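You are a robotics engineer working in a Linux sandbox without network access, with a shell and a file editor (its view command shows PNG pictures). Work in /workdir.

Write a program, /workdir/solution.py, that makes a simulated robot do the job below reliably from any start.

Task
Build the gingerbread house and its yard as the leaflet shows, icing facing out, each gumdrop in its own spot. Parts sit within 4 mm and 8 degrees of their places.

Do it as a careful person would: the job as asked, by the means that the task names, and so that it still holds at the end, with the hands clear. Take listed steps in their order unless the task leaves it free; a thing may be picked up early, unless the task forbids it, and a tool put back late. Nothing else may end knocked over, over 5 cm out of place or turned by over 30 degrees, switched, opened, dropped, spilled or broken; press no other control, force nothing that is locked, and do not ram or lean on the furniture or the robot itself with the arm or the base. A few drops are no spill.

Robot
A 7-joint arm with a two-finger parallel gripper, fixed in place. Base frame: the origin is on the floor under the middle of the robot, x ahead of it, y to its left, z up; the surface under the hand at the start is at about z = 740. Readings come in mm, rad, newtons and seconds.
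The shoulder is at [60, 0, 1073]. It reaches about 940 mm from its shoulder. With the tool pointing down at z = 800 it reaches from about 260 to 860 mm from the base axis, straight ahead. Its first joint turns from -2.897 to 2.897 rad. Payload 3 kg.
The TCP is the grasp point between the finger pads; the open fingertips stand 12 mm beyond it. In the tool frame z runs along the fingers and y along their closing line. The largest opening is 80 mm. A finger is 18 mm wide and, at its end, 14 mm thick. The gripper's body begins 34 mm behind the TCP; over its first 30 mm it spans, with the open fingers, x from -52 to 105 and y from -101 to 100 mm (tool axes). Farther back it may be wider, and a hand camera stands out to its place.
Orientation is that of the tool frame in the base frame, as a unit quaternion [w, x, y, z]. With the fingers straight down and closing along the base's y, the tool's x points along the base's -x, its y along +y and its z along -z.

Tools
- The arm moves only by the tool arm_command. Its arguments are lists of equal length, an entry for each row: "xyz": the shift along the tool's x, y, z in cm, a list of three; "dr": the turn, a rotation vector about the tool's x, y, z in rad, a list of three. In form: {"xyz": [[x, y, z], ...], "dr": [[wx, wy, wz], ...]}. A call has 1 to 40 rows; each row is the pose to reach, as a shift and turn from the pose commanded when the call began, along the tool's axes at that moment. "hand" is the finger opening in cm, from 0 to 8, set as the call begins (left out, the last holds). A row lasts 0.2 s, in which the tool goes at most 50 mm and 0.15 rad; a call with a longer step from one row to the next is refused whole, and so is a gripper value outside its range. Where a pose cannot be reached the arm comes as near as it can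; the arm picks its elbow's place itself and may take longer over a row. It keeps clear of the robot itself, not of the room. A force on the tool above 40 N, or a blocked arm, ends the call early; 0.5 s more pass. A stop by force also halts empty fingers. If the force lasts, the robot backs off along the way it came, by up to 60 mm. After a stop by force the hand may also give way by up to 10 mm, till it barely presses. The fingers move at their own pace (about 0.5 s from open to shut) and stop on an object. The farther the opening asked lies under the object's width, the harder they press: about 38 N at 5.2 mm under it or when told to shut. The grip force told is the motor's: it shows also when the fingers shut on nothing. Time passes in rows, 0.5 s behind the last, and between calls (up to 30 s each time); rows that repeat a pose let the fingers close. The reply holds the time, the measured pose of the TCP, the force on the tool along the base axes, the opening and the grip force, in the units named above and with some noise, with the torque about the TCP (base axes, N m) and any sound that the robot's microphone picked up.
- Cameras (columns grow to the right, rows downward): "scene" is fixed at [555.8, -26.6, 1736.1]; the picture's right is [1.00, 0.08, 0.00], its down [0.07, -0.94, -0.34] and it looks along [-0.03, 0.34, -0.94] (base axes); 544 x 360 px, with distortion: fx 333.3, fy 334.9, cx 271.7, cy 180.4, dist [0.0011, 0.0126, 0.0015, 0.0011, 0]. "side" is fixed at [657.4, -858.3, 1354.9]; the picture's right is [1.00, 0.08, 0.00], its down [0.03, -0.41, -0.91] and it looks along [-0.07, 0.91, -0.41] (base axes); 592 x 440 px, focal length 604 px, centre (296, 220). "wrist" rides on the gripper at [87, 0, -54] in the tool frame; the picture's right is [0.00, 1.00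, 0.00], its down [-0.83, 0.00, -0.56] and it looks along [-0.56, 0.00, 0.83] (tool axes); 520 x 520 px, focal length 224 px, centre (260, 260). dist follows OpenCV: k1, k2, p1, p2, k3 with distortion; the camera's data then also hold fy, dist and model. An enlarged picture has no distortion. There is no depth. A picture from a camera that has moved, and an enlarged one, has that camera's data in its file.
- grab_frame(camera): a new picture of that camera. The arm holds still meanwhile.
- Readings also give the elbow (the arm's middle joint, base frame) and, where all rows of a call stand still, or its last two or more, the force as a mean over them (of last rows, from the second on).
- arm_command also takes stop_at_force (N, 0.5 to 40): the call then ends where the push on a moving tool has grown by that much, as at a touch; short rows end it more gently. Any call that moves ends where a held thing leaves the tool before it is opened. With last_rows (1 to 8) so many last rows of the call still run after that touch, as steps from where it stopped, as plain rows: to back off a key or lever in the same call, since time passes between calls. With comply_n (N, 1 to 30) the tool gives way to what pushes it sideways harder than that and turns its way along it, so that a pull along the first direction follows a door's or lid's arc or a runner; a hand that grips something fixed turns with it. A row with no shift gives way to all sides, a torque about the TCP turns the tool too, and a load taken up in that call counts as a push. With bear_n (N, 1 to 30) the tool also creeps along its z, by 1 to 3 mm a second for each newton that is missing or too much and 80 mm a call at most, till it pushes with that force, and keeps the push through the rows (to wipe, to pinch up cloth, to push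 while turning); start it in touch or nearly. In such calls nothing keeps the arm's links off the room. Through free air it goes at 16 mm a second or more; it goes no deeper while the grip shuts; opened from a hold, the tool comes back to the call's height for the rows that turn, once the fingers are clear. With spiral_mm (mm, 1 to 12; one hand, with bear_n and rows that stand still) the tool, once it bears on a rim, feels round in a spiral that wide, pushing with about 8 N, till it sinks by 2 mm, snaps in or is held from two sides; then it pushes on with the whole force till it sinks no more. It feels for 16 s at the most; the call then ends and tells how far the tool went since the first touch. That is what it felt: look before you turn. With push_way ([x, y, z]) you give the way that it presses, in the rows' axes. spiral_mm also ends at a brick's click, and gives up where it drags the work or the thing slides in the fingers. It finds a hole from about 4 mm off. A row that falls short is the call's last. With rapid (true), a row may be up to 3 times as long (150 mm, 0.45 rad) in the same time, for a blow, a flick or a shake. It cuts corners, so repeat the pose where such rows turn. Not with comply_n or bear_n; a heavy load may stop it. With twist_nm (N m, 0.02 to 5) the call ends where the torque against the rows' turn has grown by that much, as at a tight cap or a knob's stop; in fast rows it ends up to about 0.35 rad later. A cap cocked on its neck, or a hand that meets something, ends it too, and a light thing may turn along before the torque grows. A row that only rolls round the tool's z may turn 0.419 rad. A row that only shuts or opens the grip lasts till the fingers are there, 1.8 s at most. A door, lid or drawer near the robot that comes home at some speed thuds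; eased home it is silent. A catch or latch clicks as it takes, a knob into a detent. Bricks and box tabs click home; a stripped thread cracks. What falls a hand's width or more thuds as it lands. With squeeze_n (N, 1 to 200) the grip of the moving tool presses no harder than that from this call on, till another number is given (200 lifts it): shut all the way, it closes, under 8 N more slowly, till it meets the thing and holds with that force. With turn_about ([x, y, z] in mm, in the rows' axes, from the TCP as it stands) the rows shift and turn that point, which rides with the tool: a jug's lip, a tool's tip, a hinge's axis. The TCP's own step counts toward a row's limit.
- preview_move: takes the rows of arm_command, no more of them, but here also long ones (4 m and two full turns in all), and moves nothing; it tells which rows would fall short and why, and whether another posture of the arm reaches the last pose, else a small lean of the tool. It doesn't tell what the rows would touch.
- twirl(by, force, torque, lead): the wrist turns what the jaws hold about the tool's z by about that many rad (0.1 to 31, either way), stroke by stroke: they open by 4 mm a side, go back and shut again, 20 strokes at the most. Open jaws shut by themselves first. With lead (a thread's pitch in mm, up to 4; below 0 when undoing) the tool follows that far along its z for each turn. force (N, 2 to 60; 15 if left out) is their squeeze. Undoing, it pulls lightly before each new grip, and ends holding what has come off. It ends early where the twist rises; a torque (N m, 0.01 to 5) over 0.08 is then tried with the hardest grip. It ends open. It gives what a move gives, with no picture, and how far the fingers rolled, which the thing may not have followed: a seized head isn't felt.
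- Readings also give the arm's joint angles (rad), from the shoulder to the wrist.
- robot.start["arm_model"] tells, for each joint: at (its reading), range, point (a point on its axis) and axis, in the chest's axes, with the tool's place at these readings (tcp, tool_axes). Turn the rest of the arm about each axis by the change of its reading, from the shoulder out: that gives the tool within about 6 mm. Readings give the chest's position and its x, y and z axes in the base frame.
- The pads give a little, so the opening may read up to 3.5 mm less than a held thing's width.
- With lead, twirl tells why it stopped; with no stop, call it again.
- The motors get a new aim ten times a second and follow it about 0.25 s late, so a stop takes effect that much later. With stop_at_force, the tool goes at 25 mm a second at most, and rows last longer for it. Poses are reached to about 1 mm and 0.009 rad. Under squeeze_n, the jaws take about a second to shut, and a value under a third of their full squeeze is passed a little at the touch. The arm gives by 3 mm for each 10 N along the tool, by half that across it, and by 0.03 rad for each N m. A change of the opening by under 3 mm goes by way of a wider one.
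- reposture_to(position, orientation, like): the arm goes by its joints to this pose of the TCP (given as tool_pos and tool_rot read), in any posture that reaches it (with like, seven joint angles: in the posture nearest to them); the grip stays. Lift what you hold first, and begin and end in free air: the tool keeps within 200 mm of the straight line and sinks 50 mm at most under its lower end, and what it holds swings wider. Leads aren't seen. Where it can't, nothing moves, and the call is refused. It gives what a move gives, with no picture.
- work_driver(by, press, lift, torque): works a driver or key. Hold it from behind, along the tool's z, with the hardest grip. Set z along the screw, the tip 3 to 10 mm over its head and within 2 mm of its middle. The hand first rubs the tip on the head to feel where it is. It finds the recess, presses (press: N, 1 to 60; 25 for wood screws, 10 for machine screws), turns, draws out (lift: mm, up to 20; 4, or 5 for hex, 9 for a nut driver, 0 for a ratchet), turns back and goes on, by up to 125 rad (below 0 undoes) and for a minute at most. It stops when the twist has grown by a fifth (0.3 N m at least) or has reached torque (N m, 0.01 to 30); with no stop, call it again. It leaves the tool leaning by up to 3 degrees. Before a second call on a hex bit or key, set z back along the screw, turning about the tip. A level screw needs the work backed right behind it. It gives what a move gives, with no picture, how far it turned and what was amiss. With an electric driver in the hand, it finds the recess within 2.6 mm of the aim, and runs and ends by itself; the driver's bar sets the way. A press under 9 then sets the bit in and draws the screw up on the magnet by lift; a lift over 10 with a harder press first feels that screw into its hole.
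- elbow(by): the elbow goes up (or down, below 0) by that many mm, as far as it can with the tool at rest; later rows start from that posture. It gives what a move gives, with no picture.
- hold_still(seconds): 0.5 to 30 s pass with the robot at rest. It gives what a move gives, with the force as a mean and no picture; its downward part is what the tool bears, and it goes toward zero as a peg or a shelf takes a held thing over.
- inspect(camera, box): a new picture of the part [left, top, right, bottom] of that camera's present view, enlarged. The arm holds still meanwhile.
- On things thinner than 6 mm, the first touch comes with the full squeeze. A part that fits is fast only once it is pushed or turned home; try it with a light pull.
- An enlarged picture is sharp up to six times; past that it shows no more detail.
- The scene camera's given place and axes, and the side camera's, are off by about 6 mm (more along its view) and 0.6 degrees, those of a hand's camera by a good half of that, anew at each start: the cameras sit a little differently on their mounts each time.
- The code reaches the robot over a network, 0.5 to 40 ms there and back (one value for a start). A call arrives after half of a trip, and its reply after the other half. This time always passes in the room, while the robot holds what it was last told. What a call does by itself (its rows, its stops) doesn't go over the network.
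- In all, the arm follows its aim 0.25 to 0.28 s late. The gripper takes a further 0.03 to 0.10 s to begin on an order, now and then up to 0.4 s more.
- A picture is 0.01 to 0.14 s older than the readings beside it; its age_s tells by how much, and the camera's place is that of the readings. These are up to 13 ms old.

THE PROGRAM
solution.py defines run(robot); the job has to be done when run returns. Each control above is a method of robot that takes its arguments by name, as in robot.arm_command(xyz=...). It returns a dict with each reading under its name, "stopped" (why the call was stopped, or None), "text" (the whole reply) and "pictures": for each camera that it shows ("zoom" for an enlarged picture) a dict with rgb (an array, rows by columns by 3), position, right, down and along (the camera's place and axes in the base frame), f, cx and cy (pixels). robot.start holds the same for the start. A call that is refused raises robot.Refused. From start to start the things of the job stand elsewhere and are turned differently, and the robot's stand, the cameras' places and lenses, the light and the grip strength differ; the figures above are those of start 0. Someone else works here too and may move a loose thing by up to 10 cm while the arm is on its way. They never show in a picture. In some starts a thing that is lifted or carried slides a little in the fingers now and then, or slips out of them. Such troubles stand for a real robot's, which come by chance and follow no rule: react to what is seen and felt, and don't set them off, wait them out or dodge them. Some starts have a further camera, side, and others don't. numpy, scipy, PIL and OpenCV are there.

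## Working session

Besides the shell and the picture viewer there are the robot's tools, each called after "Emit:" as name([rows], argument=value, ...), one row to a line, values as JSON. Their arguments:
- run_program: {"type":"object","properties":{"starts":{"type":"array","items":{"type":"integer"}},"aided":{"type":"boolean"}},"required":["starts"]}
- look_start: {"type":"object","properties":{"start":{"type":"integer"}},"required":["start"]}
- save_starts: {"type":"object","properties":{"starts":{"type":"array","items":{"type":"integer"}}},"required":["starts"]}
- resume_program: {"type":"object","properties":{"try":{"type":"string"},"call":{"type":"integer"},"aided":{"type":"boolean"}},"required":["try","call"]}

Start 0 reads:
time_s: 0.0
tool_pos: [323.7, 361.2, 1084.0]
tool_rot: [0.0, 0.0, 1.0, 0.0]
ft_force: [0.6, 0.2, 0.5]
ft_torque: [-0.02, -0.01, -0.01]
width: 80.1
grip_force: 0.0
joint angles: [1.161, -0.318, -0.206, 2.372, -0.072, 1.084, 0.998]
elbow: [65.5, -28.4, 1398.1]
chest position: [-0.0, 0.1, 1073.1]
chest axes: [[1.0, 0.0002, 0.0], [-0.0002, 1.0, 0.0], [0.0, 0.0, 1.0]]
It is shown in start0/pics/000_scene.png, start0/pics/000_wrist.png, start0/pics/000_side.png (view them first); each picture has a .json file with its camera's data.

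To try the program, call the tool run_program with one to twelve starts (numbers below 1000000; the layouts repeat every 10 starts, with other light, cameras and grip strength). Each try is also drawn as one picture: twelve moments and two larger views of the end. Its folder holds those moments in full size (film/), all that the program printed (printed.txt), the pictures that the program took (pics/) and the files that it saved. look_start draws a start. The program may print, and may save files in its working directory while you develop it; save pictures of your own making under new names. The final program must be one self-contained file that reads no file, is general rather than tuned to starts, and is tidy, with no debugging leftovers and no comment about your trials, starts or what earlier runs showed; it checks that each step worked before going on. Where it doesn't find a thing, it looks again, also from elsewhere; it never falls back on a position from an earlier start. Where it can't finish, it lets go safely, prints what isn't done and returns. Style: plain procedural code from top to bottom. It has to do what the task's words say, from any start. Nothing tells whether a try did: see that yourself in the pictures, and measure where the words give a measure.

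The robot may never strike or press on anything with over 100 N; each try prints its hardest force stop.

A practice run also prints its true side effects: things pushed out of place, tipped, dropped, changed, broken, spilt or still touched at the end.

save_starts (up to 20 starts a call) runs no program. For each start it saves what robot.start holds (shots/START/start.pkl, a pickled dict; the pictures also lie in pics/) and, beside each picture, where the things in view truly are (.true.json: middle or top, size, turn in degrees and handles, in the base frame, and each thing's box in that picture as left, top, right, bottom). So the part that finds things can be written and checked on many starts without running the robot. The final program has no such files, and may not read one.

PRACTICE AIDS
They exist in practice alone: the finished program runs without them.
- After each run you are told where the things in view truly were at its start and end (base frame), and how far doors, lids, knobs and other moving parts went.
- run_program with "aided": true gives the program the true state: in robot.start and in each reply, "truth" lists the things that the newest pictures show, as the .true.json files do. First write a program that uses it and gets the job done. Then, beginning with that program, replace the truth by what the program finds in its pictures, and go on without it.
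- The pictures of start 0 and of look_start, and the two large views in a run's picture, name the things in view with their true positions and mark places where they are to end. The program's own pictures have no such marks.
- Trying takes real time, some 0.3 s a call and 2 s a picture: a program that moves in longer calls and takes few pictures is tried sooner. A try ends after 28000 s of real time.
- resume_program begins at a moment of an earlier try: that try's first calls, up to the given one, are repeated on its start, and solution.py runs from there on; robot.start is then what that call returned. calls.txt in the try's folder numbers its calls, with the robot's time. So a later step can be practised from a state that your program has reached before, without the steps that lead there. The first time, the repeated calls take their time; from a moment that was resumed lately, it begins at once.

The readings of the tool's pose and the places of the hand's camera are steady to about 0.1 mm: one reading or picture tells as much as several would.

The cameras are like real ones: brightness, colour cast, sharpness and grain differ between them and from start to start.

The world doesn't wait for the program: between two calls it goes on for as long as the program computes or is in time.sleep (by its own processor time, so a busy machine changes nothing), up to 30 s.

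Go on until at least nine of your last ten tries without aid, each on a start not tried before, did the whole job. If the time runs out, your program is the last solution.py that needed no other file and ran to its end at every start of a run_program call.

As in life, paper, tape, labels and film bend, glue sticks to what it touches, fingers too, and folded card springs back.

```bash
cd /workdir; ls -laR . | head -50; cat start0/pics/*.json
```

```text
.:
total 16
drwxr-xr-x  4 agent agent 4096 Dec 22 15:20 .
drwxr-xr-x 22 root  root  4096 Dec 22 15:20 ..
drwxr-xr-x  2 agent agent 4096 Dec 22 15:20 pics
drwxr-xr-x  3 agent agent 4096 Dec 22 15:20 start0

./pics:
total 8
drwxr-xr-x 2 agent agent 4096 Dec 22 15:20 .
drwxr-xr-x 4 agent agent 4096 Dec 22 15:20 ..

./start0:
total 12
drwxr-xr-x 3 agent agent 4096 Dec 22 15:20 .
drwxr-xr-x 4 agent agent 4096 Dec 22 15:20 ..
drwxr-xr-x 2 agent agent 4096 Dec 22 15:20 pics

./start0/pics:
total 964
drwxr-xr-x 2 agent agent   4096 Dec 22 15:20 .
drwxr-xr-x 3 agent agent   4096 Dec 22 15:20 ..
-rw-r--r-- 1 agent agent    270 Jan  1  1970 000_scene.json
-rw-r--r-- 1 agent agent 276526 Jan  1  1970 000_scene.png
-rw-r--r-- 1 agent agent    194 Jan  1  1970 000_side.json
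-rw-r--r-- 1 agent agent 334045 Jan  1  1970 000_side.png
-rw-r--r-- 1 agent agent    194 Jan  1  1970 000_wrist.json
-rw-r--r-- 1 agent agent 350495 Jan  1  1970 000_wrist.png
{"position": [555.8, -26.6, 1736.1], "right": [0.9968, 0.0795, 0.0], "down": [0.0749, -0.9385, -0.337], "along": [-0.0268, 0.336, -0.9415], "f": 333.3, "cx": 271.7, "cy": 180.4, "fy": 334.9, "dist": [0.0011, 0.0126, 0.0015, 0.0011, 0], "model": "radial", "age_s": 0.097}{"position": [657.4, -858.3, 1354.9], "right": [0.997, 0.0772, 0.0], "down": [0.0317, -0.4088, -0.9121], "along": [-0.0704, 0.9093, -0.4101], "f": 604.4, "cx": 296.0, "cy": 220.0, "age_s": 0.09}{"position": [237.6, 361.6, 1137.4], "right": [-0.0022, 1.0, -0.0012], "down": [0.8273, 0.0025, 0.5619], "along": [0.5619, 0.0003, -0.8273], "f": 224.1, "cx": 260.0, "cy": 260.0, "age_s": 0.028}
```

View /workdir/start0/pics/000_scene.png

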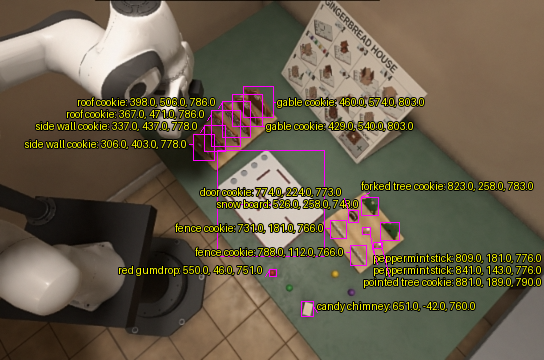

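View /workdir/start0/pics/000_wrist.png

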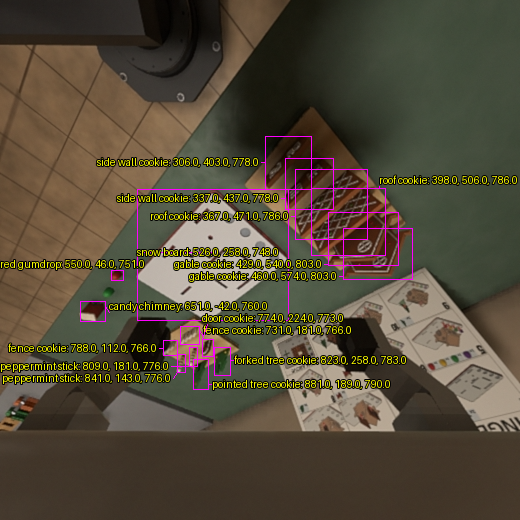

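View /workdir/start0/pics/000_side.png

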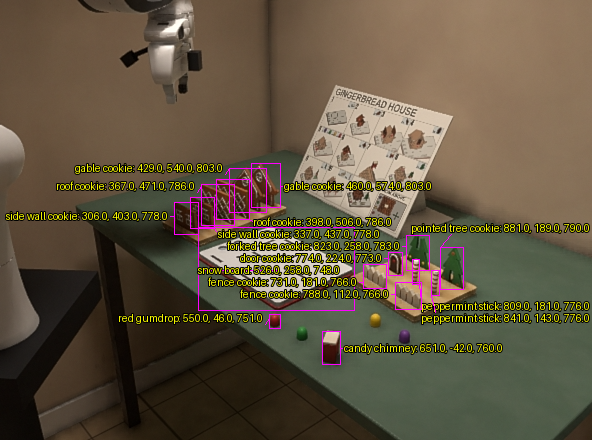

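Emit:
save_starts(starts=[0,1,2,3,4,5,6,7,8,9,10,11,12,13,14,15,16,17,18,19])

```text
shots/0: start.pkl, pics/000_scene.true.json, pics/000_wrist.true.json, pics/000_side.true.json
shots/1: start.pkl, pics/000_scene.true.json, pics/000_wrist.true.json, pics/000_side.true.json
shots/2: start.pkl, pics/000_scene.true.json, pics/000_wrist.true.json, pics/000_side.true.json
shots/3: start.pkl, pics/000_scene.true.json, pics/000_wrist.true.json, pics/000_side.true.json
shots/4: start.pkl, pics/000_scene.true.json, pics/000_wrist.true.json, pics/000_side.true.json
shots/5: start.pkl, pics/000_scene.true.json, pics/000_wrist.true.json, pics/000_side.true.json
shots/6: start.pkl, pics/000_scene.true.json, pics/000_wrist.true.json, pics/000_side.true.json
shots/7: start.pkl, pics/000_scene.true.json, pics/000_wrist.true.json, pics/000_side.true.json
shots/8: start.pkl, pics/000_scene.true.json, pics/000_wrist.true.json, pics/000_side.true.json
shots/9: start.pkl, pics/000_scene.true.json, pics/000_wrist.true.json, pics/000_side.true.json
shots/10: start.pkl, pics/000_scene.true.json, pics/000_wrist.true.json, pics/000_side.true.json
shots/11: start.pkl, pics/000_scene.true.json, pics/000_wrist.true.json, pics/000_side.true.json
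shots/12: start.pkl, pics/000_scene.true.json, pics/000_wrist.true.json, pics/000_side.true.json
shots/13: start.pkl, pics/000_scene.true.json, pics/000_wrist.true.json, pics/000_side.true.json
shots/14: start.pkl, pics/000_scene.true.json, pics/000_wrist.true.json, pics/000_side.true.json
shots/15: start.pkl, pics/000_scene.true.json, pics/000_wrist.true.json, pics/000_side.true.json
shots/16: start.pkl, pics/000_scene.true.json, pics/000_wrist.true.json, pics/000_side.true.json
shots/17: start.pkl, pics/000_scene.true.json, pics/000_wrist.true.json, pics/000_side.true.json
shots/18: start.pkl, pics/000_scene.true.json, pics/000_wrist.true.json, pics/000_side.true.json
shots/19: start.pkl, pics/000_scene.true.json, pics/000_wrist.true.json, pics/000_side.true.json
```

```bash
cd /workdir; ls -R shots | head -40; cat shots/0/pics/*scene.true.json; nproc; free -g; python3 -V; pip list 2>/dev/null
```

```text
shots:
0
1
10
11
12
13
14
15
16
17
18
19
2
3
4
5
6
7
8
9

shots/0:
pics
start.pkl

shots/0/pics:
000_scene.json
000_scene.png
000_scene.true.json
000_side.json
000_side.png
000_side.true.json
000_wrist.json
000_wrist.png
000_wrist.true.json

shots/1:
pics
start.pkl
{"time_s": 0.0, "things": [{"name": "snow board", "centre": [526.0, 258.0, 748.0], "size": [276.0, 206.0, 16.0], "yaw": -45.0, "tilt": 0, "foot_top_z": [740.0, 756.0], "box": [217, 150, 324, 256]}, {"name": "side wall cookie", "centre": [306.0, 403.0, 778.0], "size": [82.0, 7.0, 64.0], "yaw": -42.0, "tilt": 0, "foot_top_z": [746.0, 810.0], "box": [193, 134, 214, 160]}, {"name": "gable cookie", "centre": [429.0, 540.0, 803.0], "size": [137.0, 7.0, 113.0], "yaw": -42.0, "tilt": 0, "foot_top_z": [746.0, 860.0], "box": [232, 94, 262, 126]}, {"name": "roof cookie", "centre": [367.0, 471.0, 786.0], "size": [118.0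, 7.0, 81.0], "yaw": -42.0, "tilt": 0, "foot_top_z": [746.0, 827.0], "box": [211, 110, 240, 146]}, {"name": "fence cookie", "centre": [731.0, 181.0, 766.0], "size": [60.0, 7.0, 40.0], "yaw": -50.0, "tilt": 0, "foot_top_z": [746.0, 786.0], "box": [330, 220, 346, 238]}, {"name": "peppermint stick", "centre": [809.0, 181.0, 776.0], "size": [10.0, 10.0, 60.0], "yaw": -50.0, "tilt": 0, "foot_top_z": [746.0, 806.0], "box": [362, 227, 370, 234]}, {"name": "side wall cookie", "centre": [337.0, 437.0, 778.0], "size": [82.0, 7.0, 64.0], "yaw": -42.0, "tilt": 0, "foot_top_z": [746.0, 810.0], "box": [204, 125, 225, 151]}, {"name": "gable cookie", "centre": [460.0, 574.0, 803.0], "size": [137.0, 7.0, 113.0], "yaw": -42.0, "tilt": 0, "foot_top_z": [746.0, 860.0], "box": [243, 86, 273, 117]}, {"name": "roof cookie", "centre": [398.0, 506.0, 786.0], "size": [118.0, 7.0, 81.0], "yaw": -42.0, "tilt": 0, "foot_top_z": [746.0, 827.0], "box": [222, 101, 250, 137]}, {"name": "fence cookie", "centre": [788.0, 112.0, 766.0], "size": [60.0, 7.0, 40.0], "yaw": -50.0, "tilt": 0, "foot_top_z": [746.0, 786.0], "box": [350, 245, 366, 265]}, {"name": "peppermint stick", "centre": [841.0, 143.0, 776.0], "size": [10.0, 10.0, 60.0], "yaw": -50.0, "tilt": 0, "foot_top_z": [746.0, 806.0], "box": [373, 242, 382, 248]}, {"name": "door cookie", "centre": [774.0, 224.0, 773.0], "size": [30.0, 7.0, 52.0], "yaw": -50.0, "tilt": 0, "foot_top_z": [746.0, 799.0], "box": [348, 210, 358, 222]}, {"name": "forked tree cookie", "centre": [823.0, 258.0, 783.0], "size": [60.0, 7.0, 74.0], "yaw": -50.0, "tilt": 0, "foot_top_z": [746.0, 820.0], "box": [361, 197, 378, 215]}, {"name": "pointed tree cookie", "centre": [881.0, 189.0, 790.0], "size": [60.0, 7.0, 88.0], "yaw": -50.0, "tilt": 0, "foot_top_z": [746.0, 834.0], "box":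 [380, 222, 399, 240]}, {"name": "candy chimney", "centre": [651.0, -42.0, 760.0], "size": [32.0, 22.0, 41.0], "yaw": 79.0, "tilt": 0, "foot_top_z": [740.0, 781.0], "box": [301, 301, 313, 316]}, {"name": "red gumdrop", "centre": [550.0, 46.0, 751.0], "size": [20.0, 20.0, 21.0], "yaw": 13.0, "tilt": 0, "foot_top_z": [740.0, 761.0], "box": [269, 269, 276, 276]}]}2
               total        used        free      shared  buff/cache   available
Mem:               3           0           3           0           0           3
Swap:              0           0           0
Python 3.13.15
```

```bash
cd /workdir; python3 -c "
import pickle,json,numpy as np
s=pickle.load(open('shots/0/start.pkl','rb'))
for k,v in s.items():
    if k=='pictures':
        for c,p in v.items(): print(c,{a:(b if a!='rgb' else b.shape) for a,b in p.items()})
    else: print(k,v)
for i in range(11):
    s=pickle.load(open(f'shots/{i}/start.pkl','rb'))
    print(i,s['tool_pos'],s['tool_rot'],list(s['pictures']), s['pictures']['scene']['position'])
    T={}
    for c in ['scene','wrist','side']:
        for t in json.load(open(f'shots/{i}/pics/000_{c}.true.json'))['things']:
            T[(t['name'],tuple(t['centre']))]=t
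    for k in sorted(T):
        t=T[k]; print('   ',{a:b for a,b in t.items() if a!='box'})
import cv2,scipy;print(cv2.__version__,scipy.__version__,np.__version__)
"
```

```text
stopped None
text time_s: 0.0
tool_pos: [323.7, 361.2, 1084.0]
tool_rot: [0.0, 0.0, 1.0, 0.0]
ft_force: [0.6, 0.2, 0.5]
ft_torque: [-0.02, -0.01, -0.01]
width: 80.1
grip_force: 0.0
joint angles: [1.161, -0.318, -0.206, 2.372, -0.072, 1.084, 0.998]
elbow: [65.5, -28.4, 1398.1]
chest position: [-0.0, 0.1, 1073.1]
chest axes: [[1.0, 0.0002, 0.0], [-0.0002, 1.0, 0.0], [0.0, 0.0, 1.0]]
time_s 0.0
tool_pos [323.7, 361.2, 1084.0]
tool_rot [0.0, 0.0, 1.0, 0.0]
ft_force [0.6, 0.2, 0.5]
ft_torque [-0.02, -0.01, -0.01]
width 80.1
grip_force 0.0
joint angles [1.161, -0.318, -0.206, 2.372, -0.072, 1.084, 0.998]
elbow [65.5, -28.4, 1398.1]
chest position [-0.0, 0.1, 1073.1]
chest axes [[1.0, 0.0002, 0.0], [-0.0002, 1.0, 0.0], [0.0, 0.0, 1.0]]
scene {'position': array([ 555.8,  -26.6, 1736.1]), 'right': array([0.9968, 0.0795, 0.    ]), 'down': array([ 0.0749, -0.9385, -0.337 ]), 'along': array([-0.0268,  0.336 , -0.9415]), 'f': 333.3, 'cx': 271.7, 'cy': 180.4, 'fy': 334.9, 'dist': array([0.0011, 0.0126, 0.0015, 0.0011, 0.    ]), 'model': 'radial', 'age_s': 0.097, 'rgb': (360, 544, 3)}
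wrist {'position': array([ 237.6,  361.6, 1137.4]), 'right': array([-0.0022,  1.    , -0.0012]), 'down': array([0.8273, 0.0025, 0.5619]), 'along': array([ 5.619e-01,  3.000e-04, -8.273e-01]), 'f': 224.1, 'cx': 260.0, 'cy': 260.0, 'age_s': 0.028, 'rgb': (520, 520, 3)}
side {'position': array([ 657.4, -858.3, 1354.9]), 'right': array([0.997 , 0.0772, 0.    ]), 'down': array([ 0.0317, -0.4088, -0.9121]), 'along': array([-0.0704,  0.9093, -0.4101]), 'f': 604.4, 'cx': 296.0, 'cy': 220.0, 'age_s': 0.09, 'rgb': (440, 592, 3)}
arm_model {'at': [1.16012, -0.318, -0.20577, 2.37173, -0.07226, 1.08315, 0.99815], 'range': [[-2.86234, 2.86234], [-1.72788, 1.72788], [-2.86234, 2.86234], [0.10472, 3.03687], [-2.86234, 2.86234], [-0.57596, 3.12414], [-3.64774, 2.07694]], 'point': [[60.0, 0.0, 0.0], [60.0, 0.0, 0.0], [20.6, -90.6, 300.2], [66.6, -27.0, 325.4], [276.2, 287.3, 218.0], [276.2, 287.3, 218.0], [323.9, 361.3, 111.0]], 'axis': [[0.0, 0.0, 1.0], [-0.9169, 0.3992, 0.0], [-0.1248, -0.2867, 0.9499], [-0.8201, 0.5687, 0.0639], [0.4784, 0.7425, -0.4689], [-0.8406, 0.5416, 0.0001], [-0.0003, -0.0003, -1.0]], 'slides': [False, False, False, False, False, False, False], 'tcp': [323.8, 361.2, 11.0], 'tool_axes': [[-1.0, -0.0002, 0.0003], [-0.0002, 1.0, -0.0003], [-0.0003, -0.0003, -1.0]]}
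0 [323.7, 361.2, 1084.0] [0.0, 0.0, 1.0, 0.0] ['scene', 'wrist', 'side'] [ 555.8  -26.6 1736.1]
    {'name': 'candy chimney', 'centre': [651.0, -42.0, 760.0], 'size': [32.0, 22.0, 41.0], 'yaw': 79.0, 'tilt': 0, 'foot_top_z': [740.0, 781.0]}
    {'name': 'door cookie', 'centre': [774.0, 224.0, 773.0], 'size': [30.0, 7.0, 52.0], 'yaw': -50.0, 'tilt': 0, 'foot_top_z': [746.0, 799.0]}
    {'name': 'fence cookie', 'centre': [731.0, 181.0, 766.0], 'size': [60.0, 7.0, 40.0], 'yaw': -50.0, 'tilt': 0, 'foot_top_z': [746.0, 786.0]}
    {'name': 'fence cookie', 'centre': [788.0, 112.0, 766.0], 'size': [60.0, 7.0, 40.0], 'yaw': -50.0, 'tilt': 0, 'foot_top_z': [746.0, 786.0]}
    {'name': 'forked tree cookie', 'centre': [823.0, 258.0, 783.0], 'size': [60.0, 7.0, 74.0], 'yaw': -50.0, 'tilt': 0, 'foot_top_z': [746.0, 820.0]}
    {'name': 'gable cookie', 'centre': [429.0, 540.0, 803.0], 'size': [137.0, 7.0, 113.0], 'yaw': -42.0, 'tilt': 0, 'foot_top_z': [746.0, 860.0]}
    {'name': 'gable cookie', 'centre': [460.0, 574.0, 803.0], 'size': [137.0, 7.0, 113.0], 'yaw': -42.0, 'tilt': 0, 'foot_top_z': [746.0, 860.0]}
    {'name': 'peppermint stick', 'centre': [809.0, 181.0, 776.0], 'size': [10.0, 10.0, 60.0], 'yaw': -50.0, 'tilt': 0, 'foot_top_z': [746.0, 806.0]}
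    {'name': 'peppermint stick', 'centre': [841.0, 143.0, 776.0], 'size': [10.0, 10.0, 60.0], 'yaw': -50.0, 'tilt': 0, 'foot_top_z': [746.0, 806.0]}
    {'name': 'pointed tree cookie', 'centre': [881.0, 189.0, 790.0], 'size': [60.0, 7.0, 88.0], 'yaw': -50.0, 'tilt': 0, 'foot_top_z': [746.0, 834.0]}
    {'name': 'red gumdrop', 'centre': [550.0, 46.0, 751.0], 'size': [20.0, 20.0, 21.0], 'yaw': 13.0, 'tilt': 0, 'foot_top_z': [740.0, 761.0]}
    {'name': 'roof cookie', 'centre': [367.0, 471.0, 786.0], 'size': [118.0, 7.0, 81.0], 'yaw': -42.0, 'tilt': 0, 'foot_top_z': [746.0, 827.0]}
    {'name': 'roof cookie', 'centre': [398.0, 506.0, 786.0], 'size': [118.0, 7.0, 81.0], 'yaw': -42.0, 'tilt': 0, 'foot_top_z': [746.0, 827.0]}
    {'name': 'side wall cookie', 'centre': [306.0, 403.0, 778.0], 'size': [82.0, 7.0, 64.0], 'yaw': -42.0, 'tilt': 0, 'foot_top_z': [746.0, 810.0]}
    {'name': 'side wall cookie', 'centre': [337.0, 437.0, 778.0], 'size': [82.0, 7.0, 64.0], 'yaw': -42.0, 'tilt': 0, 'foot_top_z': [746.0, 810.0]}
    {'name': 'snow board', 'centre': [526.0, 258.0, 748.0], 'size': [276.0, 206.0, 16.0], 'yaw': -45.0, 'tilt': 0, 'foot_top_z': [740.0, 756.0]}
1 [-7.0, 463.1, 1026.5] [0.0, 0.0, 1.0, 0.0] ['scene', 'wrist', 'side'] [ 324.6  178.8 1725.3]
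    {'name': 'candy chimney', 'centre': [458.0, 658.0, 760.0], 'size': [32.0, 22.0, 41.0], 'yaw': -47.0, 'tilt': 0, 'foot_top_z': [740.0, 781.0]}
    {'name': 'door cookie', 'centre': [451.0, 529.0, 773.0], 'size': [30.0, 7.0, 52.0], 'yaw': 3.0, 'tilt': 0, 'foot_top_z': [746.0, 799.0]}
    {'name': 'fence cookie', 'centre': [459.0, 470.0, 766.0], 'size': [60.0, 7.0, 40.0], 'yaw': 3.0, 'tilt': 0, 'foot_top_z': [746.0, 786.0]}
    {'name': 'fence cookie', 'centre': [549.0, 475.0, 766.0], 'size': [60.0, 7.0, 40.0], 'yaw': 3.0, 'tilt': 0, 'foot_top_z': [746.0, 786.0]}
    {'name': 'forked tree cookie', 'centre': [453.0, 589.0, 783.0], 'size': [60.0, 7.0, 74.0], 'yaw': 3.0, 'tilt': 0, 'foot_top_z': [746.0, 820.0]}
    {'name': 'gable cookie', 'centre': [23.0, 609.0, 803.0], 'size': [137.0, 7.0, 113.0], 'yaw': -11.0, 'tilt': 0, 'foot_top_z': [746.0, 860.0]}
    {'name': 'gable cookie', 'centre': [32.0, 654.0, 803.0], 'size': [137.0, 7.0, 113.0], 'yaw': -11.0, 'tilt': 0, 'foot_top_z': [746.0, 860.0]}
    {'name': 'peppermint stick', 'centre': [506.0, 532.0, 776.0], 'size': [10.0, 10.0, 60.0], 'yaw': 3.0, 'tilt': 0, 'foot_top_z': [746.0, 806.0]}
    {'name': 'peppermint stick', 'centre': [556.0, 535.0, 776.0], 'size': [10.0, 10.0, 60.0], 'yaw': 3.0, 'tilt': 0, 'foot_top_z': [746.0, 806.0]}
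    {'name': 'pointed tree cookie', 'centre': [543.0, 594.0, 790.0], 'size': [60.0, 7.0, 88.0], 'yaw': 3.0, 'tilt': 0, 'foot_top_z': [746.0, 834.0]}
    {'name': 'red gumdrop', 'centre': [679.0, 479.0, 751.0], 'size': [20.0, 20.0, 21.0], 'yaw': -51.0, 'tilt': 0, 'foot_top_z': [740.0, 761.0]}
    {'name': 'roof cookie', 'centre': [5.0, 519.0, 786.0], 'size': [118.0, 7.0, 81.0], 'yaw': -11.0, 'tilt': 0, 'foot_top_z': [746.0, 827.0]}
    {'name': 'roof cookie', 'centre': [14.0, 564.0, 786.0], 'size': [118.0, 7.0, 81.0], 'yaw': -11.0, 'tilt': 0, 'foot_top_z': [746.0, 827.0]}
    {'name': 'side wall cookie', 'centre': [-13.0, 429.0, 778.0], 'size': [82.0, 7.0, 64.0], 'yaw': -11.0, 'tilt': 0, 'foot_top_z': [746.0, 810.0]}
    {'name': 'side wall cookie', 'centre': [-4.0, 474.0, 778.0], 'size': [82.0, 7.0, 64.0], 'yaw': -11.0, 'tilt': 0, 'foot_top_z': [746.0, 810.0]}
    {'name': 'snow board', 'centre': [258.0, 452.0, 748.0], 'size': [276.0, 206.0, 16.0], 'yaw': 101.0, 'tilt': 0, 'foot_top_z': [740.0, 756.0]}
2 [395.5, 358.3, 981.8] [0.0, 0.0, 1.0, 0.0] ['scene', 'wrist', 'side'] [ 610.3  -24.5 1772.3]
    {'name': 'candy chimney', 'centre': [657.0, -54.0, 760.0], 'size': [32.0, 22.0, 41.0], 'yaw': 157.0, 'tilt': 0, 'foot_top_z': [740.0, 781.0]}
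    {'name': 'door cookie', 'centre': [794.0, 153.0, 773.0], 'size': [30.0, 7.0, 52.0], 'yaw': -34.0, 'tilt': 0, 'foot_top_z': [746.0, 799.0]}
    {'name': 'fence cookie', 'centre': [765.0, 100.0, 766.0], 'size': [60.0, 7.0, 40.0], 'yaw': -34.0, 'tilt': 0, 'foot_top_z': [746.0, 786.0]}
    {'name': 'fence cookie', 'centre': [840.0, 50.0, 766.0], 'size': [60.0, 7.0, 40.0], 'yaw': -34.0, 'tilt': 0, 'foot_top_z': [746.0, 786.0]}
    {'name': 'forked tree cookie', 'centre': [831.0, 200.0, 783.0], 'size': [60.0, 7.0, 74.0], 'yaw': -34.0, 'tilt': 0, 'foot_top_z': [746.0, 820.0]}
    {'name': 'gable cookie', 'centre': [502.0, 537.0, 803.0], 'size': [137.0, 7.0, 113.0], 'yaw': -43.0, 'tilt': 0, 'foot_top_z': [746.0, 860.0]}
    {'name': 'gable cookie', 'centre': [533.0, 570.0, 803.0], 'size': [137.0, 7.0, 113.0], 'yaw': -43.0, 'tilt': 0, 'foot_top_z': [746.0, 860.0]}
    {'name': 'peppermint stick', 'centre': [840.0, 122.0, 776.0], 'size': [10.0, 10.0, 60.0], 'yaw': -34.0, 'tilt': 0, 'foot_top_z': [746.0, 806.0]}
    {'name': 'peppermint stick', 'centre': [881.0, 94.0, 776.0], 'size': [10.0, 10.0, 60.0], 'yaw': -34.0, 'tilt': 0, 'foot_top_z': [746.0, 806.0]}
    {'name': 'pointed tree cookie', 'centre': [906.0, 150.0, 790.0], 'size': [60.0, 7.0, 88.0], 'yaw': -34.0, 'tilt': 0, 'foot_top_z': [746.0, 834.0]}
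    {'name': 'red gumdrop', 'centre': [647.0, 28.0, 751.0], 'size': [20.0, 20.0, 21.0], 'yaw': 79.0, 'tilt': 0, 'foot_top_z': [740.0, 761.0]}
    {'name': 'roof cookie', 'centre': [438.0, 470.0, 786.0], 'size': [118.0, 7.0, 81.0], 'yaw': -43.0, 'tilt': 0, 'foot_top_z': [746.0, 827.0]}
    {'name': 'roof cookie', 'centre': [470.0, 504.0, 786.0], 'size': [118.0, 7.0, 81.0], 'yaw': -43.0, 'tilt': 0, 'foot_top_z': [746.0, 827.0]}
    {'name': 'side wall cookie', 'centre': [375.0, 403.0, 778.0], 'size': [82.0, 7.0, 64.0], 'yaw': -43.0, 'tilt': 0, 'foot_top_z': [746.0, 810.0]}
    {'name': 'side wall cookie', 'centre': [407.0, 437.0, 778.0], 'size': [82.0, 7.0, 64.0], 'yaw': -43.0, 'tilt': 0, 'foot_top_z': [746.0, 810.0]}
    {'name': 'snow board', 'centre': [589.0, 262.0, 748.0], 'size': [276.0, 206.0, 16.0], 'yaw': -115.0, 'tilt': 0, 'foot_top_z': [740.0, 756.0]}
3 [517.2, 214.2, 990.9] [0.0, 0.0, 1.0, 0.0] ['scene', 'wrist', 'side'] [ 726.1  255.4 1784.7]
    {'name': 'candy chimney', 'centre': [865.0, -129.0, 760.0], 'size': [32.0, 22.0, 41.0], 'yaw': -169.0, 'tilt': 0, 'foot_top_z': [740.0, 781.0]}
    {'name': 'door cookie', 'centre': [707.0, 37.0, 773.0], 'size': [30.0, 7.0, 52.0], 'yaw': -44.0, 'tilt': 0, 'foot_top_z': [746.0, 799.0]}
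    {'name': 'fence cookie', 'centre': [668.0, -9.0, 766.0], 'size': [60.0, 7.0, 40.0], 'yaw': -44.0, 'tilt': 0, 'foot_top_z': [746.0, 786.0]}
    {'name': 'fence cookie', 'centre': [732.0, -72.0, 766.0], 'size': [60.0, 7.0, 40.0], 'yaw': -44.0, 'tilt': 0, 'foot_top_z': [746.0, 786.0]}
    {'name': 'forked tree cookie', 'centre': [752.0, 76.0, 783.0], 'size': [60.0, 7.0, 74.0], 'yaw': -44.0, 'tilt': 0, 'foot_top_z': [746.0, 820.0]}
    {'name': 'gable cookie', 'centre': [387.0, 424.0, 803.0], 'size': [137.0, 7.0, 113.0], 'yaw': -38.0, 'tilt': 0, 'foot_top_z': [746.0, 860.0]}
    {'name': 'gable cookie', 'centre': [415.0, 460.0, 803.0], 'size': [137.0, 7.0, 113.0], 'yaw': -38.0, 'tilt': 0, 'foot_top_z': [746.0, 860.0]}
    {'name': 'peppermint stick', 'centre': [746.0, -2.0, 776.0], 'size': [10.0, 10.0, 60.0], 'yaw': -44.0, 'tilt': 0, 'foot_top_z': [746.0, 806.0]}
    {'name': 'peppermint stick', 'centre': [781.0, -37.0, 776.0], 'size': [10.0, 10.0, 60.0], 'yaw': -44.0, 'tilt': 0, 'foot_top_z': [746.0, 806.0]}
    {'name': 'pointed tree cookie', 'centre': [816.0, 13.0, 790.0], 'size': [60.0, 7.0, 88.0], 'yaw': -44.0, 'tilt': 0, 'foot_top_z': [746.0, 834.0]}
    {'name': 'red gumdrop', 'centre': [522.0, -42.0, 751.0], 'size': [20.0, 20.0, 21.0], 'yaw': -143.0, 'tilt': 0, 'foot_top_z': [740.0, 761.0]}
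    {'name': 'roof cookie', 'centre': [330.0, 351.0, 786.0], 'size': [118.0, 7.0, 81.0], 'yaw': -38.0, 'tilt': 0, 'foot_top_z': [746.0, 827.0]}
    {'name': 'roof cookie', 'centre': [359.0, 387.0, 786.0], 'size': [118.0, 7.0, 81.0], 'yaw': -38.0, 'tilt': 0, 'foot_top_z': [746.0, 827.0]}
    {'name': 'side wall cookie', 'centre': [274.0, 279.0, 778.0], 'size': [82.0, 7.0, 64.0], 'yaw': -38.0, 'tilt': 0, 'foot_top_z': [746.0, 810.0]}
    {'name': 'side wall cookie', 'centre': [302.0, 315.0, 778.0], 'size': [82.0, 7.0, 64.0], 'yaw': -38.0, 'tilt': 0, 'foot_top_z': [746.0, 810.0]}
    {'name': 'snow board', 'centre': [535.0, 147.0, 748.0], 'size': [276.0, 206.0, 16.0], 'yaw': -42.0, 'tilt': 0, 'foot_top_z': [740.0, 756.0]}
4 [432.0, 103.2, 1088.4] [0.0, 0.0, 1.0, 0.0] ['scene', 'wrist', 'side'] [ 400.8   81.2 1832.3]
    {'name': 'candy chimney', 'centre': [515.0, -103.0, 760.0], 'size': [32.0, 22.0, 41.0], 'yaw': 130.0, 'tilt': 0, 'foot_top_z': [740.0, 781.0]}
    {'name': 'door cookie', 'centre': [594.0, 39.0, 773.0], 'size': [30.0, 7.0, 52.0], 'yaw': -54.0, 'tilt': 0, 'foot_top_z': [746.0, 799.0]}
    {'name': 'fence cookie', 'centre': [549.0, -1.0, 766.0], 'size': [60.0, 7.0, 40.0], 'yaw': -54.0, 'tilt': 0, 'foot_top_z': [746.0, 786.0]}
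    {'name': 'fence cookie', 'centre': [602.0, -73.0, 766.0], 'size': [60.0, 7.0, 40.0], 'yaw': -54.0, 'tilt': 0, 'foot_top_z': [746.0, 786.0]}
    {'name': 'forked tree cookie', 'centre': [645.0, 70.0, 783.0], 'size': [60.0, 7.0, 74.0], 'yaw': -54.0, 'tilt': 0, 'foot_top_z': [746.0, 820.0]}
    {'name': 'gable cookie', 'centre': [317.0, 441.0, 803.0], 'size': [137.0, 7.0, 113.0], 'yaw': -47.0, 'tilt': 0, 'foot_top_z': [746.0, 860.0]}
    {'name': 'gable cookie', 'centre': [350.0, 472.0, 803.0], 'size': [137.0, 7.0, 113.0], 'yaw': -47.0, 'tilt': 0, 'foot_top_z': [746.0, 860.0]}
    {'name': 'peppermint stick', 'centre': [627.0, -5.0, 776.0], 'size': [10.0, 10.0, 60.0], 'yaw': -54.0, 'tilt': 0, 'foot_top_z': [746.0, 806.0]}
    {'name': 'peppermint stick', 'centre': [656.0, -46.0, 776.0], 'size': [10.0, 10.0, 60.0], 'yaw': -54.0, 'tilt': 0, 'foot_top_z': [746.0, 806.0]}
    {'name': 'pointed tree cookie', 'centre': [699.0, -2.0, 790.0], 'size': [60.0, 7.0, 88.0], 'yaw': -54.0, 'tilt': 0, 'foot_top_z': [746.0, 834.0]}
    {'name': 'red gumdrop', 'centre': [796.0, -215.0, 751.0], 'size': [20.0, 20.0, 21.0], 'yaw': 31.0, 'tilt': 0, 'foot_top_z': [740.0, 761.0]}
    {'name': 'roof cookie', 'centre': [249.0, 378.0, 786.0], 'size': [118.0, 7.0, 81.0], 'yaw': -47.0, 'tilt': 0, 'foot_top_z': [746.0, 827.0]}
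    {'name': 'roof cookie', 'centre': [283.0, 409.0, 786.0], 'size': [118.0, 7.0, 81.0], 'yaw': -47.0, 'tilt': 0, 'foot_top_z': [746.0, 827.0]}
    {'name': 'side wall cookie', 'centre': [182.0, 315.0, 778.0], 'size': [82.0, 7.0, 64.0], 'yaw': -47.0, 'tilt': 0, 'foot_top_z': [746.0, 810.0]}
    {'name': 'side wall cookie', 'centre': [216.0, 346.0, 778.0], 'size': [82.0, 7.0, 64.0], 'yaw': -47.0, 'tilt': 0, 'foot_top_z': [746.0, 810.0]}
    {'name': 'snow board', 'centre': [503.0, 248.0, 748.0], 'size': [276.0, 206.0, 16.0], 'yaw': 61.0, 'tilt': 0, 'foot_top_z': [740.0, 756.0]}
5 [376.3, 301.0, 998.1] [0.0, 0.0, 1.0, 0.0] ['scene', 'wrist', 'side'] [ 433.1 -222.7 2085.5]
    {'name': 'candy chimney', 'centre': [601.0, -118.0, 760.0], 'size': [32.0, 22.0, 41.0], 'yaw': -150.0, 'tilt': 0, 'foot_top_z': [740.0, 781.0]}
    {'name': 'door cookie', 'centre': [695.0, 130.0, 773.0], 'size': [30.0, 7.0, 52.0], 'yaw': -48.0, 'tilt': 0, 'foot_top_z': [746.0, 799.0]}
    {'name': 'fence cookie', 'centre': [654.0, 86.0, 766.0], 'size': [60.0, 7.0, 40.0], 'yaw': -48.0, 'tilt': 0, 'foot_top_z': [746.0, 786.0]}
    {'name': 'fence cookie', 'centre': [714.0, 19.0, 766.0], 'size': [60.0, 7.0, 40.0], 'yaw': -48.0, 'tilt': 0, 'foot_top_z': [746.0, 786.0]}
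    {'name': 'forked tree cookie', 'centre': [743.0, 166.0, 783.0], 'size': [60.0, 7.0, 74.0], 'yaw': -48.0, 'tilt': 0, 'foot_top_z': [746.0, 820.0]}
    {'name': 'gable cookie', 'centre': [385.0, 495.0, 803.0], 'size': [137.0, 7.0, 113.0], 'yaw': -46.0, 'tilt': 0, 'foot_top_z': [746.0, 860.0]}
    {'name': 'gable cookie', 'centre': [418.0, 527.0, 803.0], 'size': [137.0, 7.0, 113.0], 'yaw': -46.0, 'tilt': 0, 'foot_top_z': [746.0, 860.0]}
    {'name': 'peppermint stick', 'centre': [732.0, 89.0, 776.0], 'size': [10.0, 10.0, 60.0], 'yaw': -48.0, 'tilt': 0, 'foot_top_z': [746.0, 806.0]}
    {'name': 'peppermint stick', 'centre': [766.0, 52.0, 776.0], 'size': [10.0, 10.0, 60.0], 'yaw': -48.0, 'tilt': 0, 'foot_top_z': [746.0, 806.0]}
    {'name': 'pointed tree cookie', 'centre': [804.0, 99.0, 790.0], 'size': [60.0, 7.0, 88.0], 'yaw': -48.0, 'tilt': 0, 'foot_top_z': [746.0, 834.0]}
    {'name': 'red gumdrop', 'centre': [300.0, 207.0, 751.0], 'size': [20.0, 20.0, 21.0], 'yaw': 5.0, 'tilt': 0, 'foot_top_z': [740.0, 761.0]}
    {'name': 'roof cookie', 'centre': [319.0, 431.0, 786.0], 'size': [118.0, 7.0, 81.0], 'yaw': -46.0, 'tilt': 0, 'foot_top_z': [746.0, 827.0]}
    {'name': 'roof cookie', 'centre': [352.0, 463.0, 786.0], 'size': [118.0, 7.0, 81.0], 'yaw': -46.0, 'tilt': 0, 'foot_top_z': [746.0, 827.0]}
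    {'name': 'side wall cookie', 'centre': [253.0, 366.0, 778.0], 'size': [82.0, 7.0, 64.0], 'yaw': -46.0, 'tilt': 0, 'foot_top_z': [746.0, 810.0]}
    {'name': 'side wall cookie', 'centre': [286.0, 399.0, 778.0], 'size': [82.0, 7.0, 64.0], 'yaw': -46.0, 'tilt': 0, 'foot_top_z': [746.0, 810.0]}
    {'name': 'snow board', 'centre': [506.0, 257.0, 748.0], 'size': [276.0, 206.0, 16.0], 'yaw': -46.0, 'tilt': 0, 'foot_top_z': [740.0, 756.0]}
6 [379.1, 211.4, 1066.6] [0.0, 0.0, 1.0, 0.0] ['scene', 'wrist', 'side'] [ 487.8  321.7 2134. ]
    {'name': 'candy chimney', 'centre': [481.0, 15.0, 760.0], 'size': [32.0, 22.0, 41.0], 'yaw': -149.0, 'tilt': 0, 'foot_top_z': [740.0, 781.0]}
    {'name': 'door cookie', 'centre': [677.0, 42.0, 773.0], 'size': [30.0, 7.0, 52.0], 'yaw': -75.0, 'tilt': 0, 'foot_top_z': [746.0, 799.0]}
    {'name': 'fence cookie', 'centre': [620.0, 22.0, 766.0], 'size': [60.0, 7.0, 40.0], 'yaw': -75.0, 'tilt': 0, 'foot_top_z': [746.0, 786.0]}
    {'name': 'fence cookie', 'centre': [643.0, -65.0, 766.0], 'size': [60.0, 7.0, 40.0], 'yaw': -75.0, 'tilt': 0, 'foot_top_z': [746.0, 786.0]}
    {'name': 'forked tree cookie', 'centre': [736.0, 53.0, 783.0], 'size': [60.0, 7.0, 74.0], 'yaw': -75.0, 'tilt': 0, 'foot_top_z': [746.0, 820.0]}
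    {'name': 'gable cookie', 'centre': [440.0, 468.0, 803.0], 'size': [137.0, 7.0, 113.0], 'yaw': -52.0, 'tilt': 0, 'foot_top_z': [746.0, 860.0]}
    {'name': 'gable cookie', 'centre': [476.0, 496.0, 803.0], 'size': [137.0, 7.0, 113.0], 'yaw': -52.0, 'tilt': 0, 'foot_top_z': [746.0, 860.0]}
    {'name': 'peppermint stick', 'centre': [691.0, -11.0, 776.0], 'size': [10.0, 10.0, 60.0], 'yaw': -75.0, 'tilt': 0, 'foot_top_z': [746.0, 806.0]}
    {'name': 'peppermint stick', 'centre': [704.0, -59.0, 776.0], 'size': [10.0, 10.0, 60.0], 'yaw': -75.0, 'tilt': 0, 'foot_top_z': [746.0, 806.0]}
    {'name': 'pointed tree cookie', 'centre': [759.0, -34.0, 790.0], 'size': [60.0, 7.0, 88.0], 'yaw': -75.0, 'tilt': 0, 'foot_top_z': [746.0, 834.0]}
    {'name': 'red gumdrop', 'centre': [888.0, 5.0, 751.0], 'size': [20.0, 20.0, 21.0], 'yaw': 40.0, 'tilt': 0, 'foot_top_z': [740.0, 761.0]}
    {'name': 'roof cookie', 'centre': [367.0, 411.0, 786.0], 'size': [118.0, 7.0, 81.0], 'yaw': -52.0, 'tilt': 0, 'foot_top_z': [746.0, 827.0]}
    {'name': 'roof cookie', 'centre': [404.0, 440.0, 786.0], 'size': [118.0, 7.0, 81.0], 'yaw': -52.0, 'tilt': 0, 'foot_top_z': [746.0, 827.0]}
    {'name': 'side wall cookie', 'centre': [295.0, 354.0, 778.0], 'size': [82.0, 7.0, 64.0], 'yaw': -52.0, 'tilt': 0, 'foot_top_z': [746.0, 810.0]}
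    {'name': 'side wall cookie', 'centre': [331.0, 383.0, 778.0], 'size': [82.0, 7.0, 64.0], 'yaw': -52.0, 'tilt': 0, 'foot_top_z': [746.0, 810.0]}
    {'name': 'snow board', 'centre': [487.0, 212.0, 748.0], 'size': [276.0, 206.0, 16.0], 'yaw': -136.0, 'tilt': 0, 'foot_top_z': [740.0, 756.0]}
7 [228.0, 397.8, 1035.5] [0.0, 0.0, 1.0, 0.0] ['scene', 'wrist', 'side'] [  83.    68.8 2036.9]
    {'name': 'candy chimney', 'centre': [323.0, 394.0, 760.0], 'size': [32.0, 22.0, 41.0], 'yaw': 89.0, 'tilt': 0, 'foot_top_z': [740.0, 781.0]}
    {'name': 'door cookie', 'centre': [486.0, 560.0, 773.0], 'size': [30.0, 7.0, 52.0], 'yaw': 7.0, 'tilt': 0, 'foot_top_z': [746.0, 799.0]}
    {'name': 'fence cookie', 'centre': [499.0, 501.0, 766.0], 'size': [60.0, 7.0, 40.0], 'yaw': 7.0, 'tilt': 0, 'foot_top_z': [746.0, 786.0]}
    {'name': 'fence cookie', 'centre': [588.0, 512.0, 766.0], 'size': [60.0, 7.0, 40.0], 'yaw': 7.0, 'tilt': 0, 'foot_top_z': [746.0, 786.0]}
    {'name': 'forked tree cookie', 'centre': [484.0, 620.0, 783.0], 'size': [60.0, 7.0, 74.0], 'yaw': 7.0, 'tilt': 0, 'foot_top_z': [746.0, 820.0]}
    {'name': 'gable cookie', 'centre': [-8.0, 587.0, 803.0], 'size': [137.0, 7.0, 113.0], 'yaw': -5.0, 'tilt': 0, 'foot_top_z': [746.0, 860.0]}
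    {'name': 'gable cookie', 'centre': [-4.0, 633.0, 803.0], 'size': [137.0, 7.0, 113.0], 'yaw': -5.0, 'tilt': 0, 'foot_top_z': [746.0, 860.0]}
    {'name': 'peppermint stick', 'centre': [541.0, 567.0, 776.0], 'size': [10.0, 10.0, 60.0], 'yaw': 7.0, 'tilt': 0, 'foot_top_z': [746.0, 806.0]}
    {'name': 'peppermint stick', 'centre': [590.0, 573.0, 776.0], 'size': [10.0, 10.0, 60.0], 'yaw': 7.0, 'tilt': 0, 'foot_top_z': [746.0, 806.0]}
    {'name': 'pointed tree cookie', 'centre': [573.0, 631.0, 790.0], 'size': [60.0, 7.0, 88.0], 'yaw': 7.0, 'tilt': 0, 'foot_top_z': [746.0, 834.0]}
    {'name': 'red gumdrop', 'centre': [568.0, 431.0, 751.0], 'size': [20.0, 20.0, 21.0], 'yaw': -87.0, 'tilt': 0, 'foot_top_z': [740.0, 761.0]}
    {'name': 'roof cookie', 'centre': [-16.0, 495.0, 786.0], 'size': [118.0, 7.0, 81.0], 'yaw': -5.0, 'tilt': 0, 'foot_top_z': [746.0, 827.0]}
    {'name': 'roof cookie', 'centre': [-12.0, 541.0, 786.0], 'size': [118.0, 7.0, 81.0], 'yaw': -5.0, 'tilt': 0, 'foot_top_z': [746.0, 827.0]}
    {'name': 'side wall cookie', 'centre': [-24.0, 403.0, 778.0], 'size': [82.0, 7.0, 64.0], 'yaw': -5.0, 'tilt': 0, 'foot_top_z': [746.0, 810.0]}
    {'name': 'side wall cookie', 'centre': [-20.0, 449.0, 778.0], 'size': [82.0, 7.0, 64.0], 'yaw': -5.0, 'tilt': 0, 'foot_top_z': [746.0, 810.0]}
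    {'name': 'snow board', 'centre': [243.0, 562.0, 748.0], 'size': [276.0, 206.0, 16.0], 'yaw': 2.0, 'tilt': 0, 'foot_top_z': [740.0, 756.0]}
8 [437.0, 326.9, 1061.4] [0.0, 0.0, 1.0, 0.0] ['scene', 'wrist', 'side'] [ 434.4  630.2 1752.7]
    {'name': 'candy chimney', 'centre': [727.0, 392.0, 760.0], 'size': [32.0, 22.0, 41.0], 'yaw': 27.0, 'tilt': 0, 'foot_top_z': [740.0, 781.0]}
    {'name': 'door cookie', 'centre': [541.0, 435.0, 773.0], 'size': [30.0, 7.0, 52.0], 'yaw': -2.0, 'tilt': 0, 'foot_top_z': [746.0, 799.0]}
    {'name': 'fence cookie', 'centre': [544.0, 375.0, 766.0], 'size': [60.0, 7.0, 40.0], 'yaw': -2.0, 'tilt': 0, 'foot_top_z': [746.0, 786.0]}
    {'name': 'fence cookie', 'centre': [634.0, 371.0, 766.0], 'size': [60.0, 7.0, 40.0], 'yaw': -2.0, 'tilt': 0, 'foot_top_z': [746.0, 786.0]}
    {'name': 'forked tree cookie', 'centre': [549.0, 495.0, 783.0], 'size': [60.0, 7.0, 74.0], 'yaw': -2.0, 'tilt': 0, 'foot_top_z': [746.0, 820.0]}
    {'name': 'gable cookie', 'centre': [123.0, 564.0, 803.0], 'size': [137.0, 7.0, 113.0], 'yaw': 3.0, 'tilt': 0, 'foot_top_z': [746.0, 860.0]}
    {'name': 'gable cookie', 'centre': [125.0, 518.0, 803.0], 'size': [137.0, 7.0, 113.0], 'yaw': 3.0, 'tilt': 0, 'foot_top_z': [746.0, 860.0]}
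    {'name': 'peppermint stick', 'centre': [596.0, 433.0, 776.0], 'size': [10.0, 10.0, 60.0], 'yaw': -2.0, 'tilt': 0, 'foot_top_z': [746.0, 806.0]}
    {'name': 'peppermint stick', 'centre': [646.0, 431.0, 776.0], 'size': [10.0, 10.0, 60.0], 'yaw': -2.0, 'tilt': 0, 'foot_top_z': [746.0, 806.0]}
    {'name': 'pointed tree cookie', 'centre': [639.0, 491.0, 790.0], 'size': [60.0, 7.0, 88.0], 'yaw': -2.0, 'tilt': 0, 'foot_top_z': [746.0, 834.0]}
    {'name': 'red gumdrop', 'centre': [559.0, 577.0, 751.0], 'size': [20.0, 20.0, 21.0], 'yaw': -12.0, 'tilt': 0, 'foot_top_z': [740.0, 761.0]}
    {'name': 'roof cookie', 'centre': [127.0, 472.0, 786.0], 'size': [118.0, 7.0, 81.0], 'yaw': 3.0, 'tilt': 0, 'foot_top_z': [746.0, 827.0]}
    {'name': 'roof cookie', 'centre': [130.0, 426.0, 786.0], 'size': [118.0, 7.0, 81.0], 'yaw': 3.0, 'tilt': 0, 'foot_top_z': [746.0, 827.0]}
    {'name': 'side wall cookie', 'centre': [132.0, 380.0, 778.0], 'size': [82.0, 7.0, 64.0], 'yaw': 3.0, 'tilt': 0, 'foot_top_z': [746.0, 810.0]}
    {'name': 'side wall cookie', 'centre': [134.0, 334.0, 778.0], 'size': [82.0, 7.0, 64.0], 'yaw': 3.0, 'tilt': 0, 'foot_top_z': [746.0, 810.0]}
    {'name': 'snow board', 'centre': [357.0, 573.0, 748.0], 'size': [276.0, 206.0, 16.0], 'yaw': 93.0, 'tilt': 0, 'foot_top_z': [740.0, 756.0]}
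9 [402.5, 209.5, 981.3] [0.0, 0.0, 1.0, 0.0] ['scene', 'wrist', 'side'] [ 593.5  358.5 1825.2]
    {'name': 'candy chimney', 'centre': [647.0, -58.0, 760.0], 'size': [32.0, 22.0, 41.0], 'yaw': 39.0, 'tilt': 0, 'foot_top_z': [740.0, 781.0]}
    {'name': 'door cookie', 'centre': [781.0, 120.0, 773.0], 'size': [30.0, 7.0, 52.0], 'yaw': -21.0, 'tilt': 0, 'foot_top_z': [746.0, 799.0]}
    {'name': 'fence cookie', 'centre': [764.0, 62.0, 766.0], 'size': [60.0, 7.0, 40.0], 'yaw': -21.0, 'tilt': 0, 'foot_top_z': [746.0, 786.0]}
    {'name': 'fence cookie', 'centre': [848.0, 30.0, 766.0], 'size': [60.0, 7.0, 40.0], 'yaw': -21.0, 'tilt': 0, 'foot_top_z': [746.0, 786.0]}
    {'name': 'forked tree cookie', 'centre': [808.0, 174.0, 783.0], 'size': [60.0, 7.0, 74.0], 'yaw': -21.0, 'tilt': 0, 'foot_top_z': [746.0, 820.0]}
    {'name': 'gable cookie', 'centre': [432.0, 518.0, 803.0], 'size': [137.0, 7.0, 113.0], 'yaw': -45.0, 'tilt': 0, 'foot_top_z': [746.0, 860.0]}
    {'name': 'gable cookie', 'centre': [465.0, 551.0, 803.0], 'size': [137.0, 7.0, 113.0], 'yaw': -45.0, 'tilt': 0, 'foot_top_z': [746.0, 860.0]}
    {'name': 'peppermint stick', 'centre': [833.0, 100.0, 776.0], 'size': [10.0, 10.0, 60.0], 'yaw': -21.0, 'tilt': 0, 'foot_top_z': [746.0, 806.0]}
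    {'name': 'peppermint stick', 'centre': [879.0, 82.0, 776.0], 'size': [10.0, 10.0, 60.0], 'yaw': -21.0, 'tilt': 0, 'foot_top_z': [746.0, 806.0]}
    {'name': 'pointed tree cookie', 'centre': [892.0, 142.0, 790.0], 'size': [60.0, 7.0, 88.0], 'yaw': -21.0, 'tilt': 0, 'foot_top_z': [746.0, 834.0]}
    {'name': 'red gumdrop', 'centre': [610.0, 13.0, 751.0], 'size': [20.0, 20.0, 21.0], 'yaw': 51.0, 'tilt': 0, 'foot_top_z': [740.0, 761.0]}
    {'name': 'roof cookie', 'centre': [367.0, 454.0, 786.0], 'size': [118.0, 7.0, 81.0], 'yaw': -45.0, 'tilt': 0, 'foot_top_z': [746.0, 827.0]}
    {'name': 'roof cookie', 'centre': [399.0, 486.0, 786.0], 'size': [118.0, 7.0, 81.0], 'yaw': -45.0, 'tilt': 0, 'foot_top_z': [746.0, 827.0]}
    {'name': 'side wall cookie', 'centre': [301.0, 389.0, 778.0], 'size': [82.0, 7.0, 64.0], 'yaw': -45.0, 'tilt': 0, 'foot_top_z': [746.0, 810.0]}
    {'name': 'side wall cookie', 'centre': [334.0, 421.0, 778.0], 'size': [82.0, 7.0, 64.0], 'yaw': -45.0, 'tilt': 0, 'foot_top_z': [746.0, 810.0]}
    {'name': 'snow board', 'centre': [528.0, 238.0, 748.0], 'size': [276.0, 206.0, 16.0], 'yaw': 146.0, 'tilt': 0, 'foot_top_z': [740.0, 756.0]}
10 [190.7, 322.5, 1033.3] [0.0, 0.0, 1.0, 0.0] ['scene', 'wrist', 'side'] [ 323.6  173.8 1751.8]
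    {'name': 'candy chimney', 'centre': [651.0, -42.0, 760.0], 'size': [32.0, 22.0, 41.0], 'yaw': 79.0, 'tilt': 0, 'foot_top_z': [740.0, 781.0]}
    {'name': 'door cookie', 'centre': [774.0, 224.0, 773.0], 'size': [30.0, 7.0, 52.0], 'yaw': -50.0, 'tilt': 0, 'foot_top_z': [746.0, 799.0]}
    {'name': 'fence cookie', 'centre': [731.0, 181.0, 766.0], 'size': [60.0, 7.0, 40.0], 'yaw': -50.0, 'tilt': 0, 'foot_top_z': [746.0, 786.0]}
    {'name': 'fence cookie', 'centre': [788.0, 112.0, 766.0], 'size': [60.0, 7.0, 40.0], 'yaw': -50.0, 'tilt': 0, 'foot_top_z': [746.0, 786.0]}
    {'name': 'forked tree cookie', 'centre': [823.0, 258.0, 783.0], 'size': [60.0, 7.0, 74.0], 'yaw': -50.0, 'tilt': 0, 'foot_top_z': [746.0, 820.0]}
    {'name': 'gable cookie', 'centre': [429.0, 540.0, 803.0], 'size': [137.0, 7.0, 113.0], 'yaw': -42.0, 'tilt': 0, 'foot_top_z': [746.0, 860.0]}
    {'name': 'gable cookie', 'centre': [460.0, 574.0, 803.0], 'size': [137.0, 7.0, 113.0], 'yaw': -42.0, 'tilt': 0, 'foot_top_z': [746.0, 860.0]}
    {'name': 'peppermint stick', 'centre': [809.0, 181.0, 776.0], 'size': [10.0, 10.0, 60.0], 'yaw': -50.0, 'tilt': 0, 'foot_top_z': [746.0, 806.0]}
    {'name': 'peppermint stick', 'centre': [841.0, 143.0, 776.0], 'size': [10.0, 10.0, 60.0], 'yaw': -50.0, 'tilt': 0, 'foot_top_z': [746.0, 806.0]}
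    {'name': 'pointed tree cookie', 'centre': [881.0, 189.0, 790.0], 'size': [60.0, 7.0, 88.0], 'yaw': -50.0, 'tilt': 0, 'foot_top_z': [746.0, 834.0]}
    {'name': 'red gumdrop', 'centre': [550.0, 46.0, 751.0], 'size': [20.0, 20.0, 21.0], 'yaw': 13.0, 'tilt': 0, 'foot_top_z': [740.0, 761.0]}
    {'name': 'roof cookie', 'centre': [367.0, 471.0, 786.0], 'size': [118.0, 7.0, 81.0], 'yaw': -42.0, 'tilt': 0, 'foot_top_z': [746.0, 827.0]}
    {'name': 'roof cookie', 'centre': [398.0, 506.0, 786.0], 'size': [118.0, 7.0, 81.0], 'yaw': -42.0, 'tilt': 0, 'foot_top_z': [746.0, 827.0]}
    {'name': 'side wall cookie', 'centre': [306.0, 403.0, 778.0], 'size': [82.0, 7.0, 64.0], 'yaw': -42.0, 'tilt': 0, 'foot_top_z': [746.0, 810.0]}
    {'name': 'side wall cookie', 'centre': [337.0, 437.0, 778.0], 'size': [82.0, 7.0, 64.0], 'yaw': -42.0, 'tilt': 0, 'foot_top_z': [746.0, 810.0]}
    {'name': 'snow board', 'centre': [526.0, 258.0, 748.0], 'size': [276.0, 206.0, 16.0], 'yaw': -45.0, 'tilt': 0, 'foot_top_z': [740.0, 756.0]}
4.12.0 1.16.1 2.3.5
```

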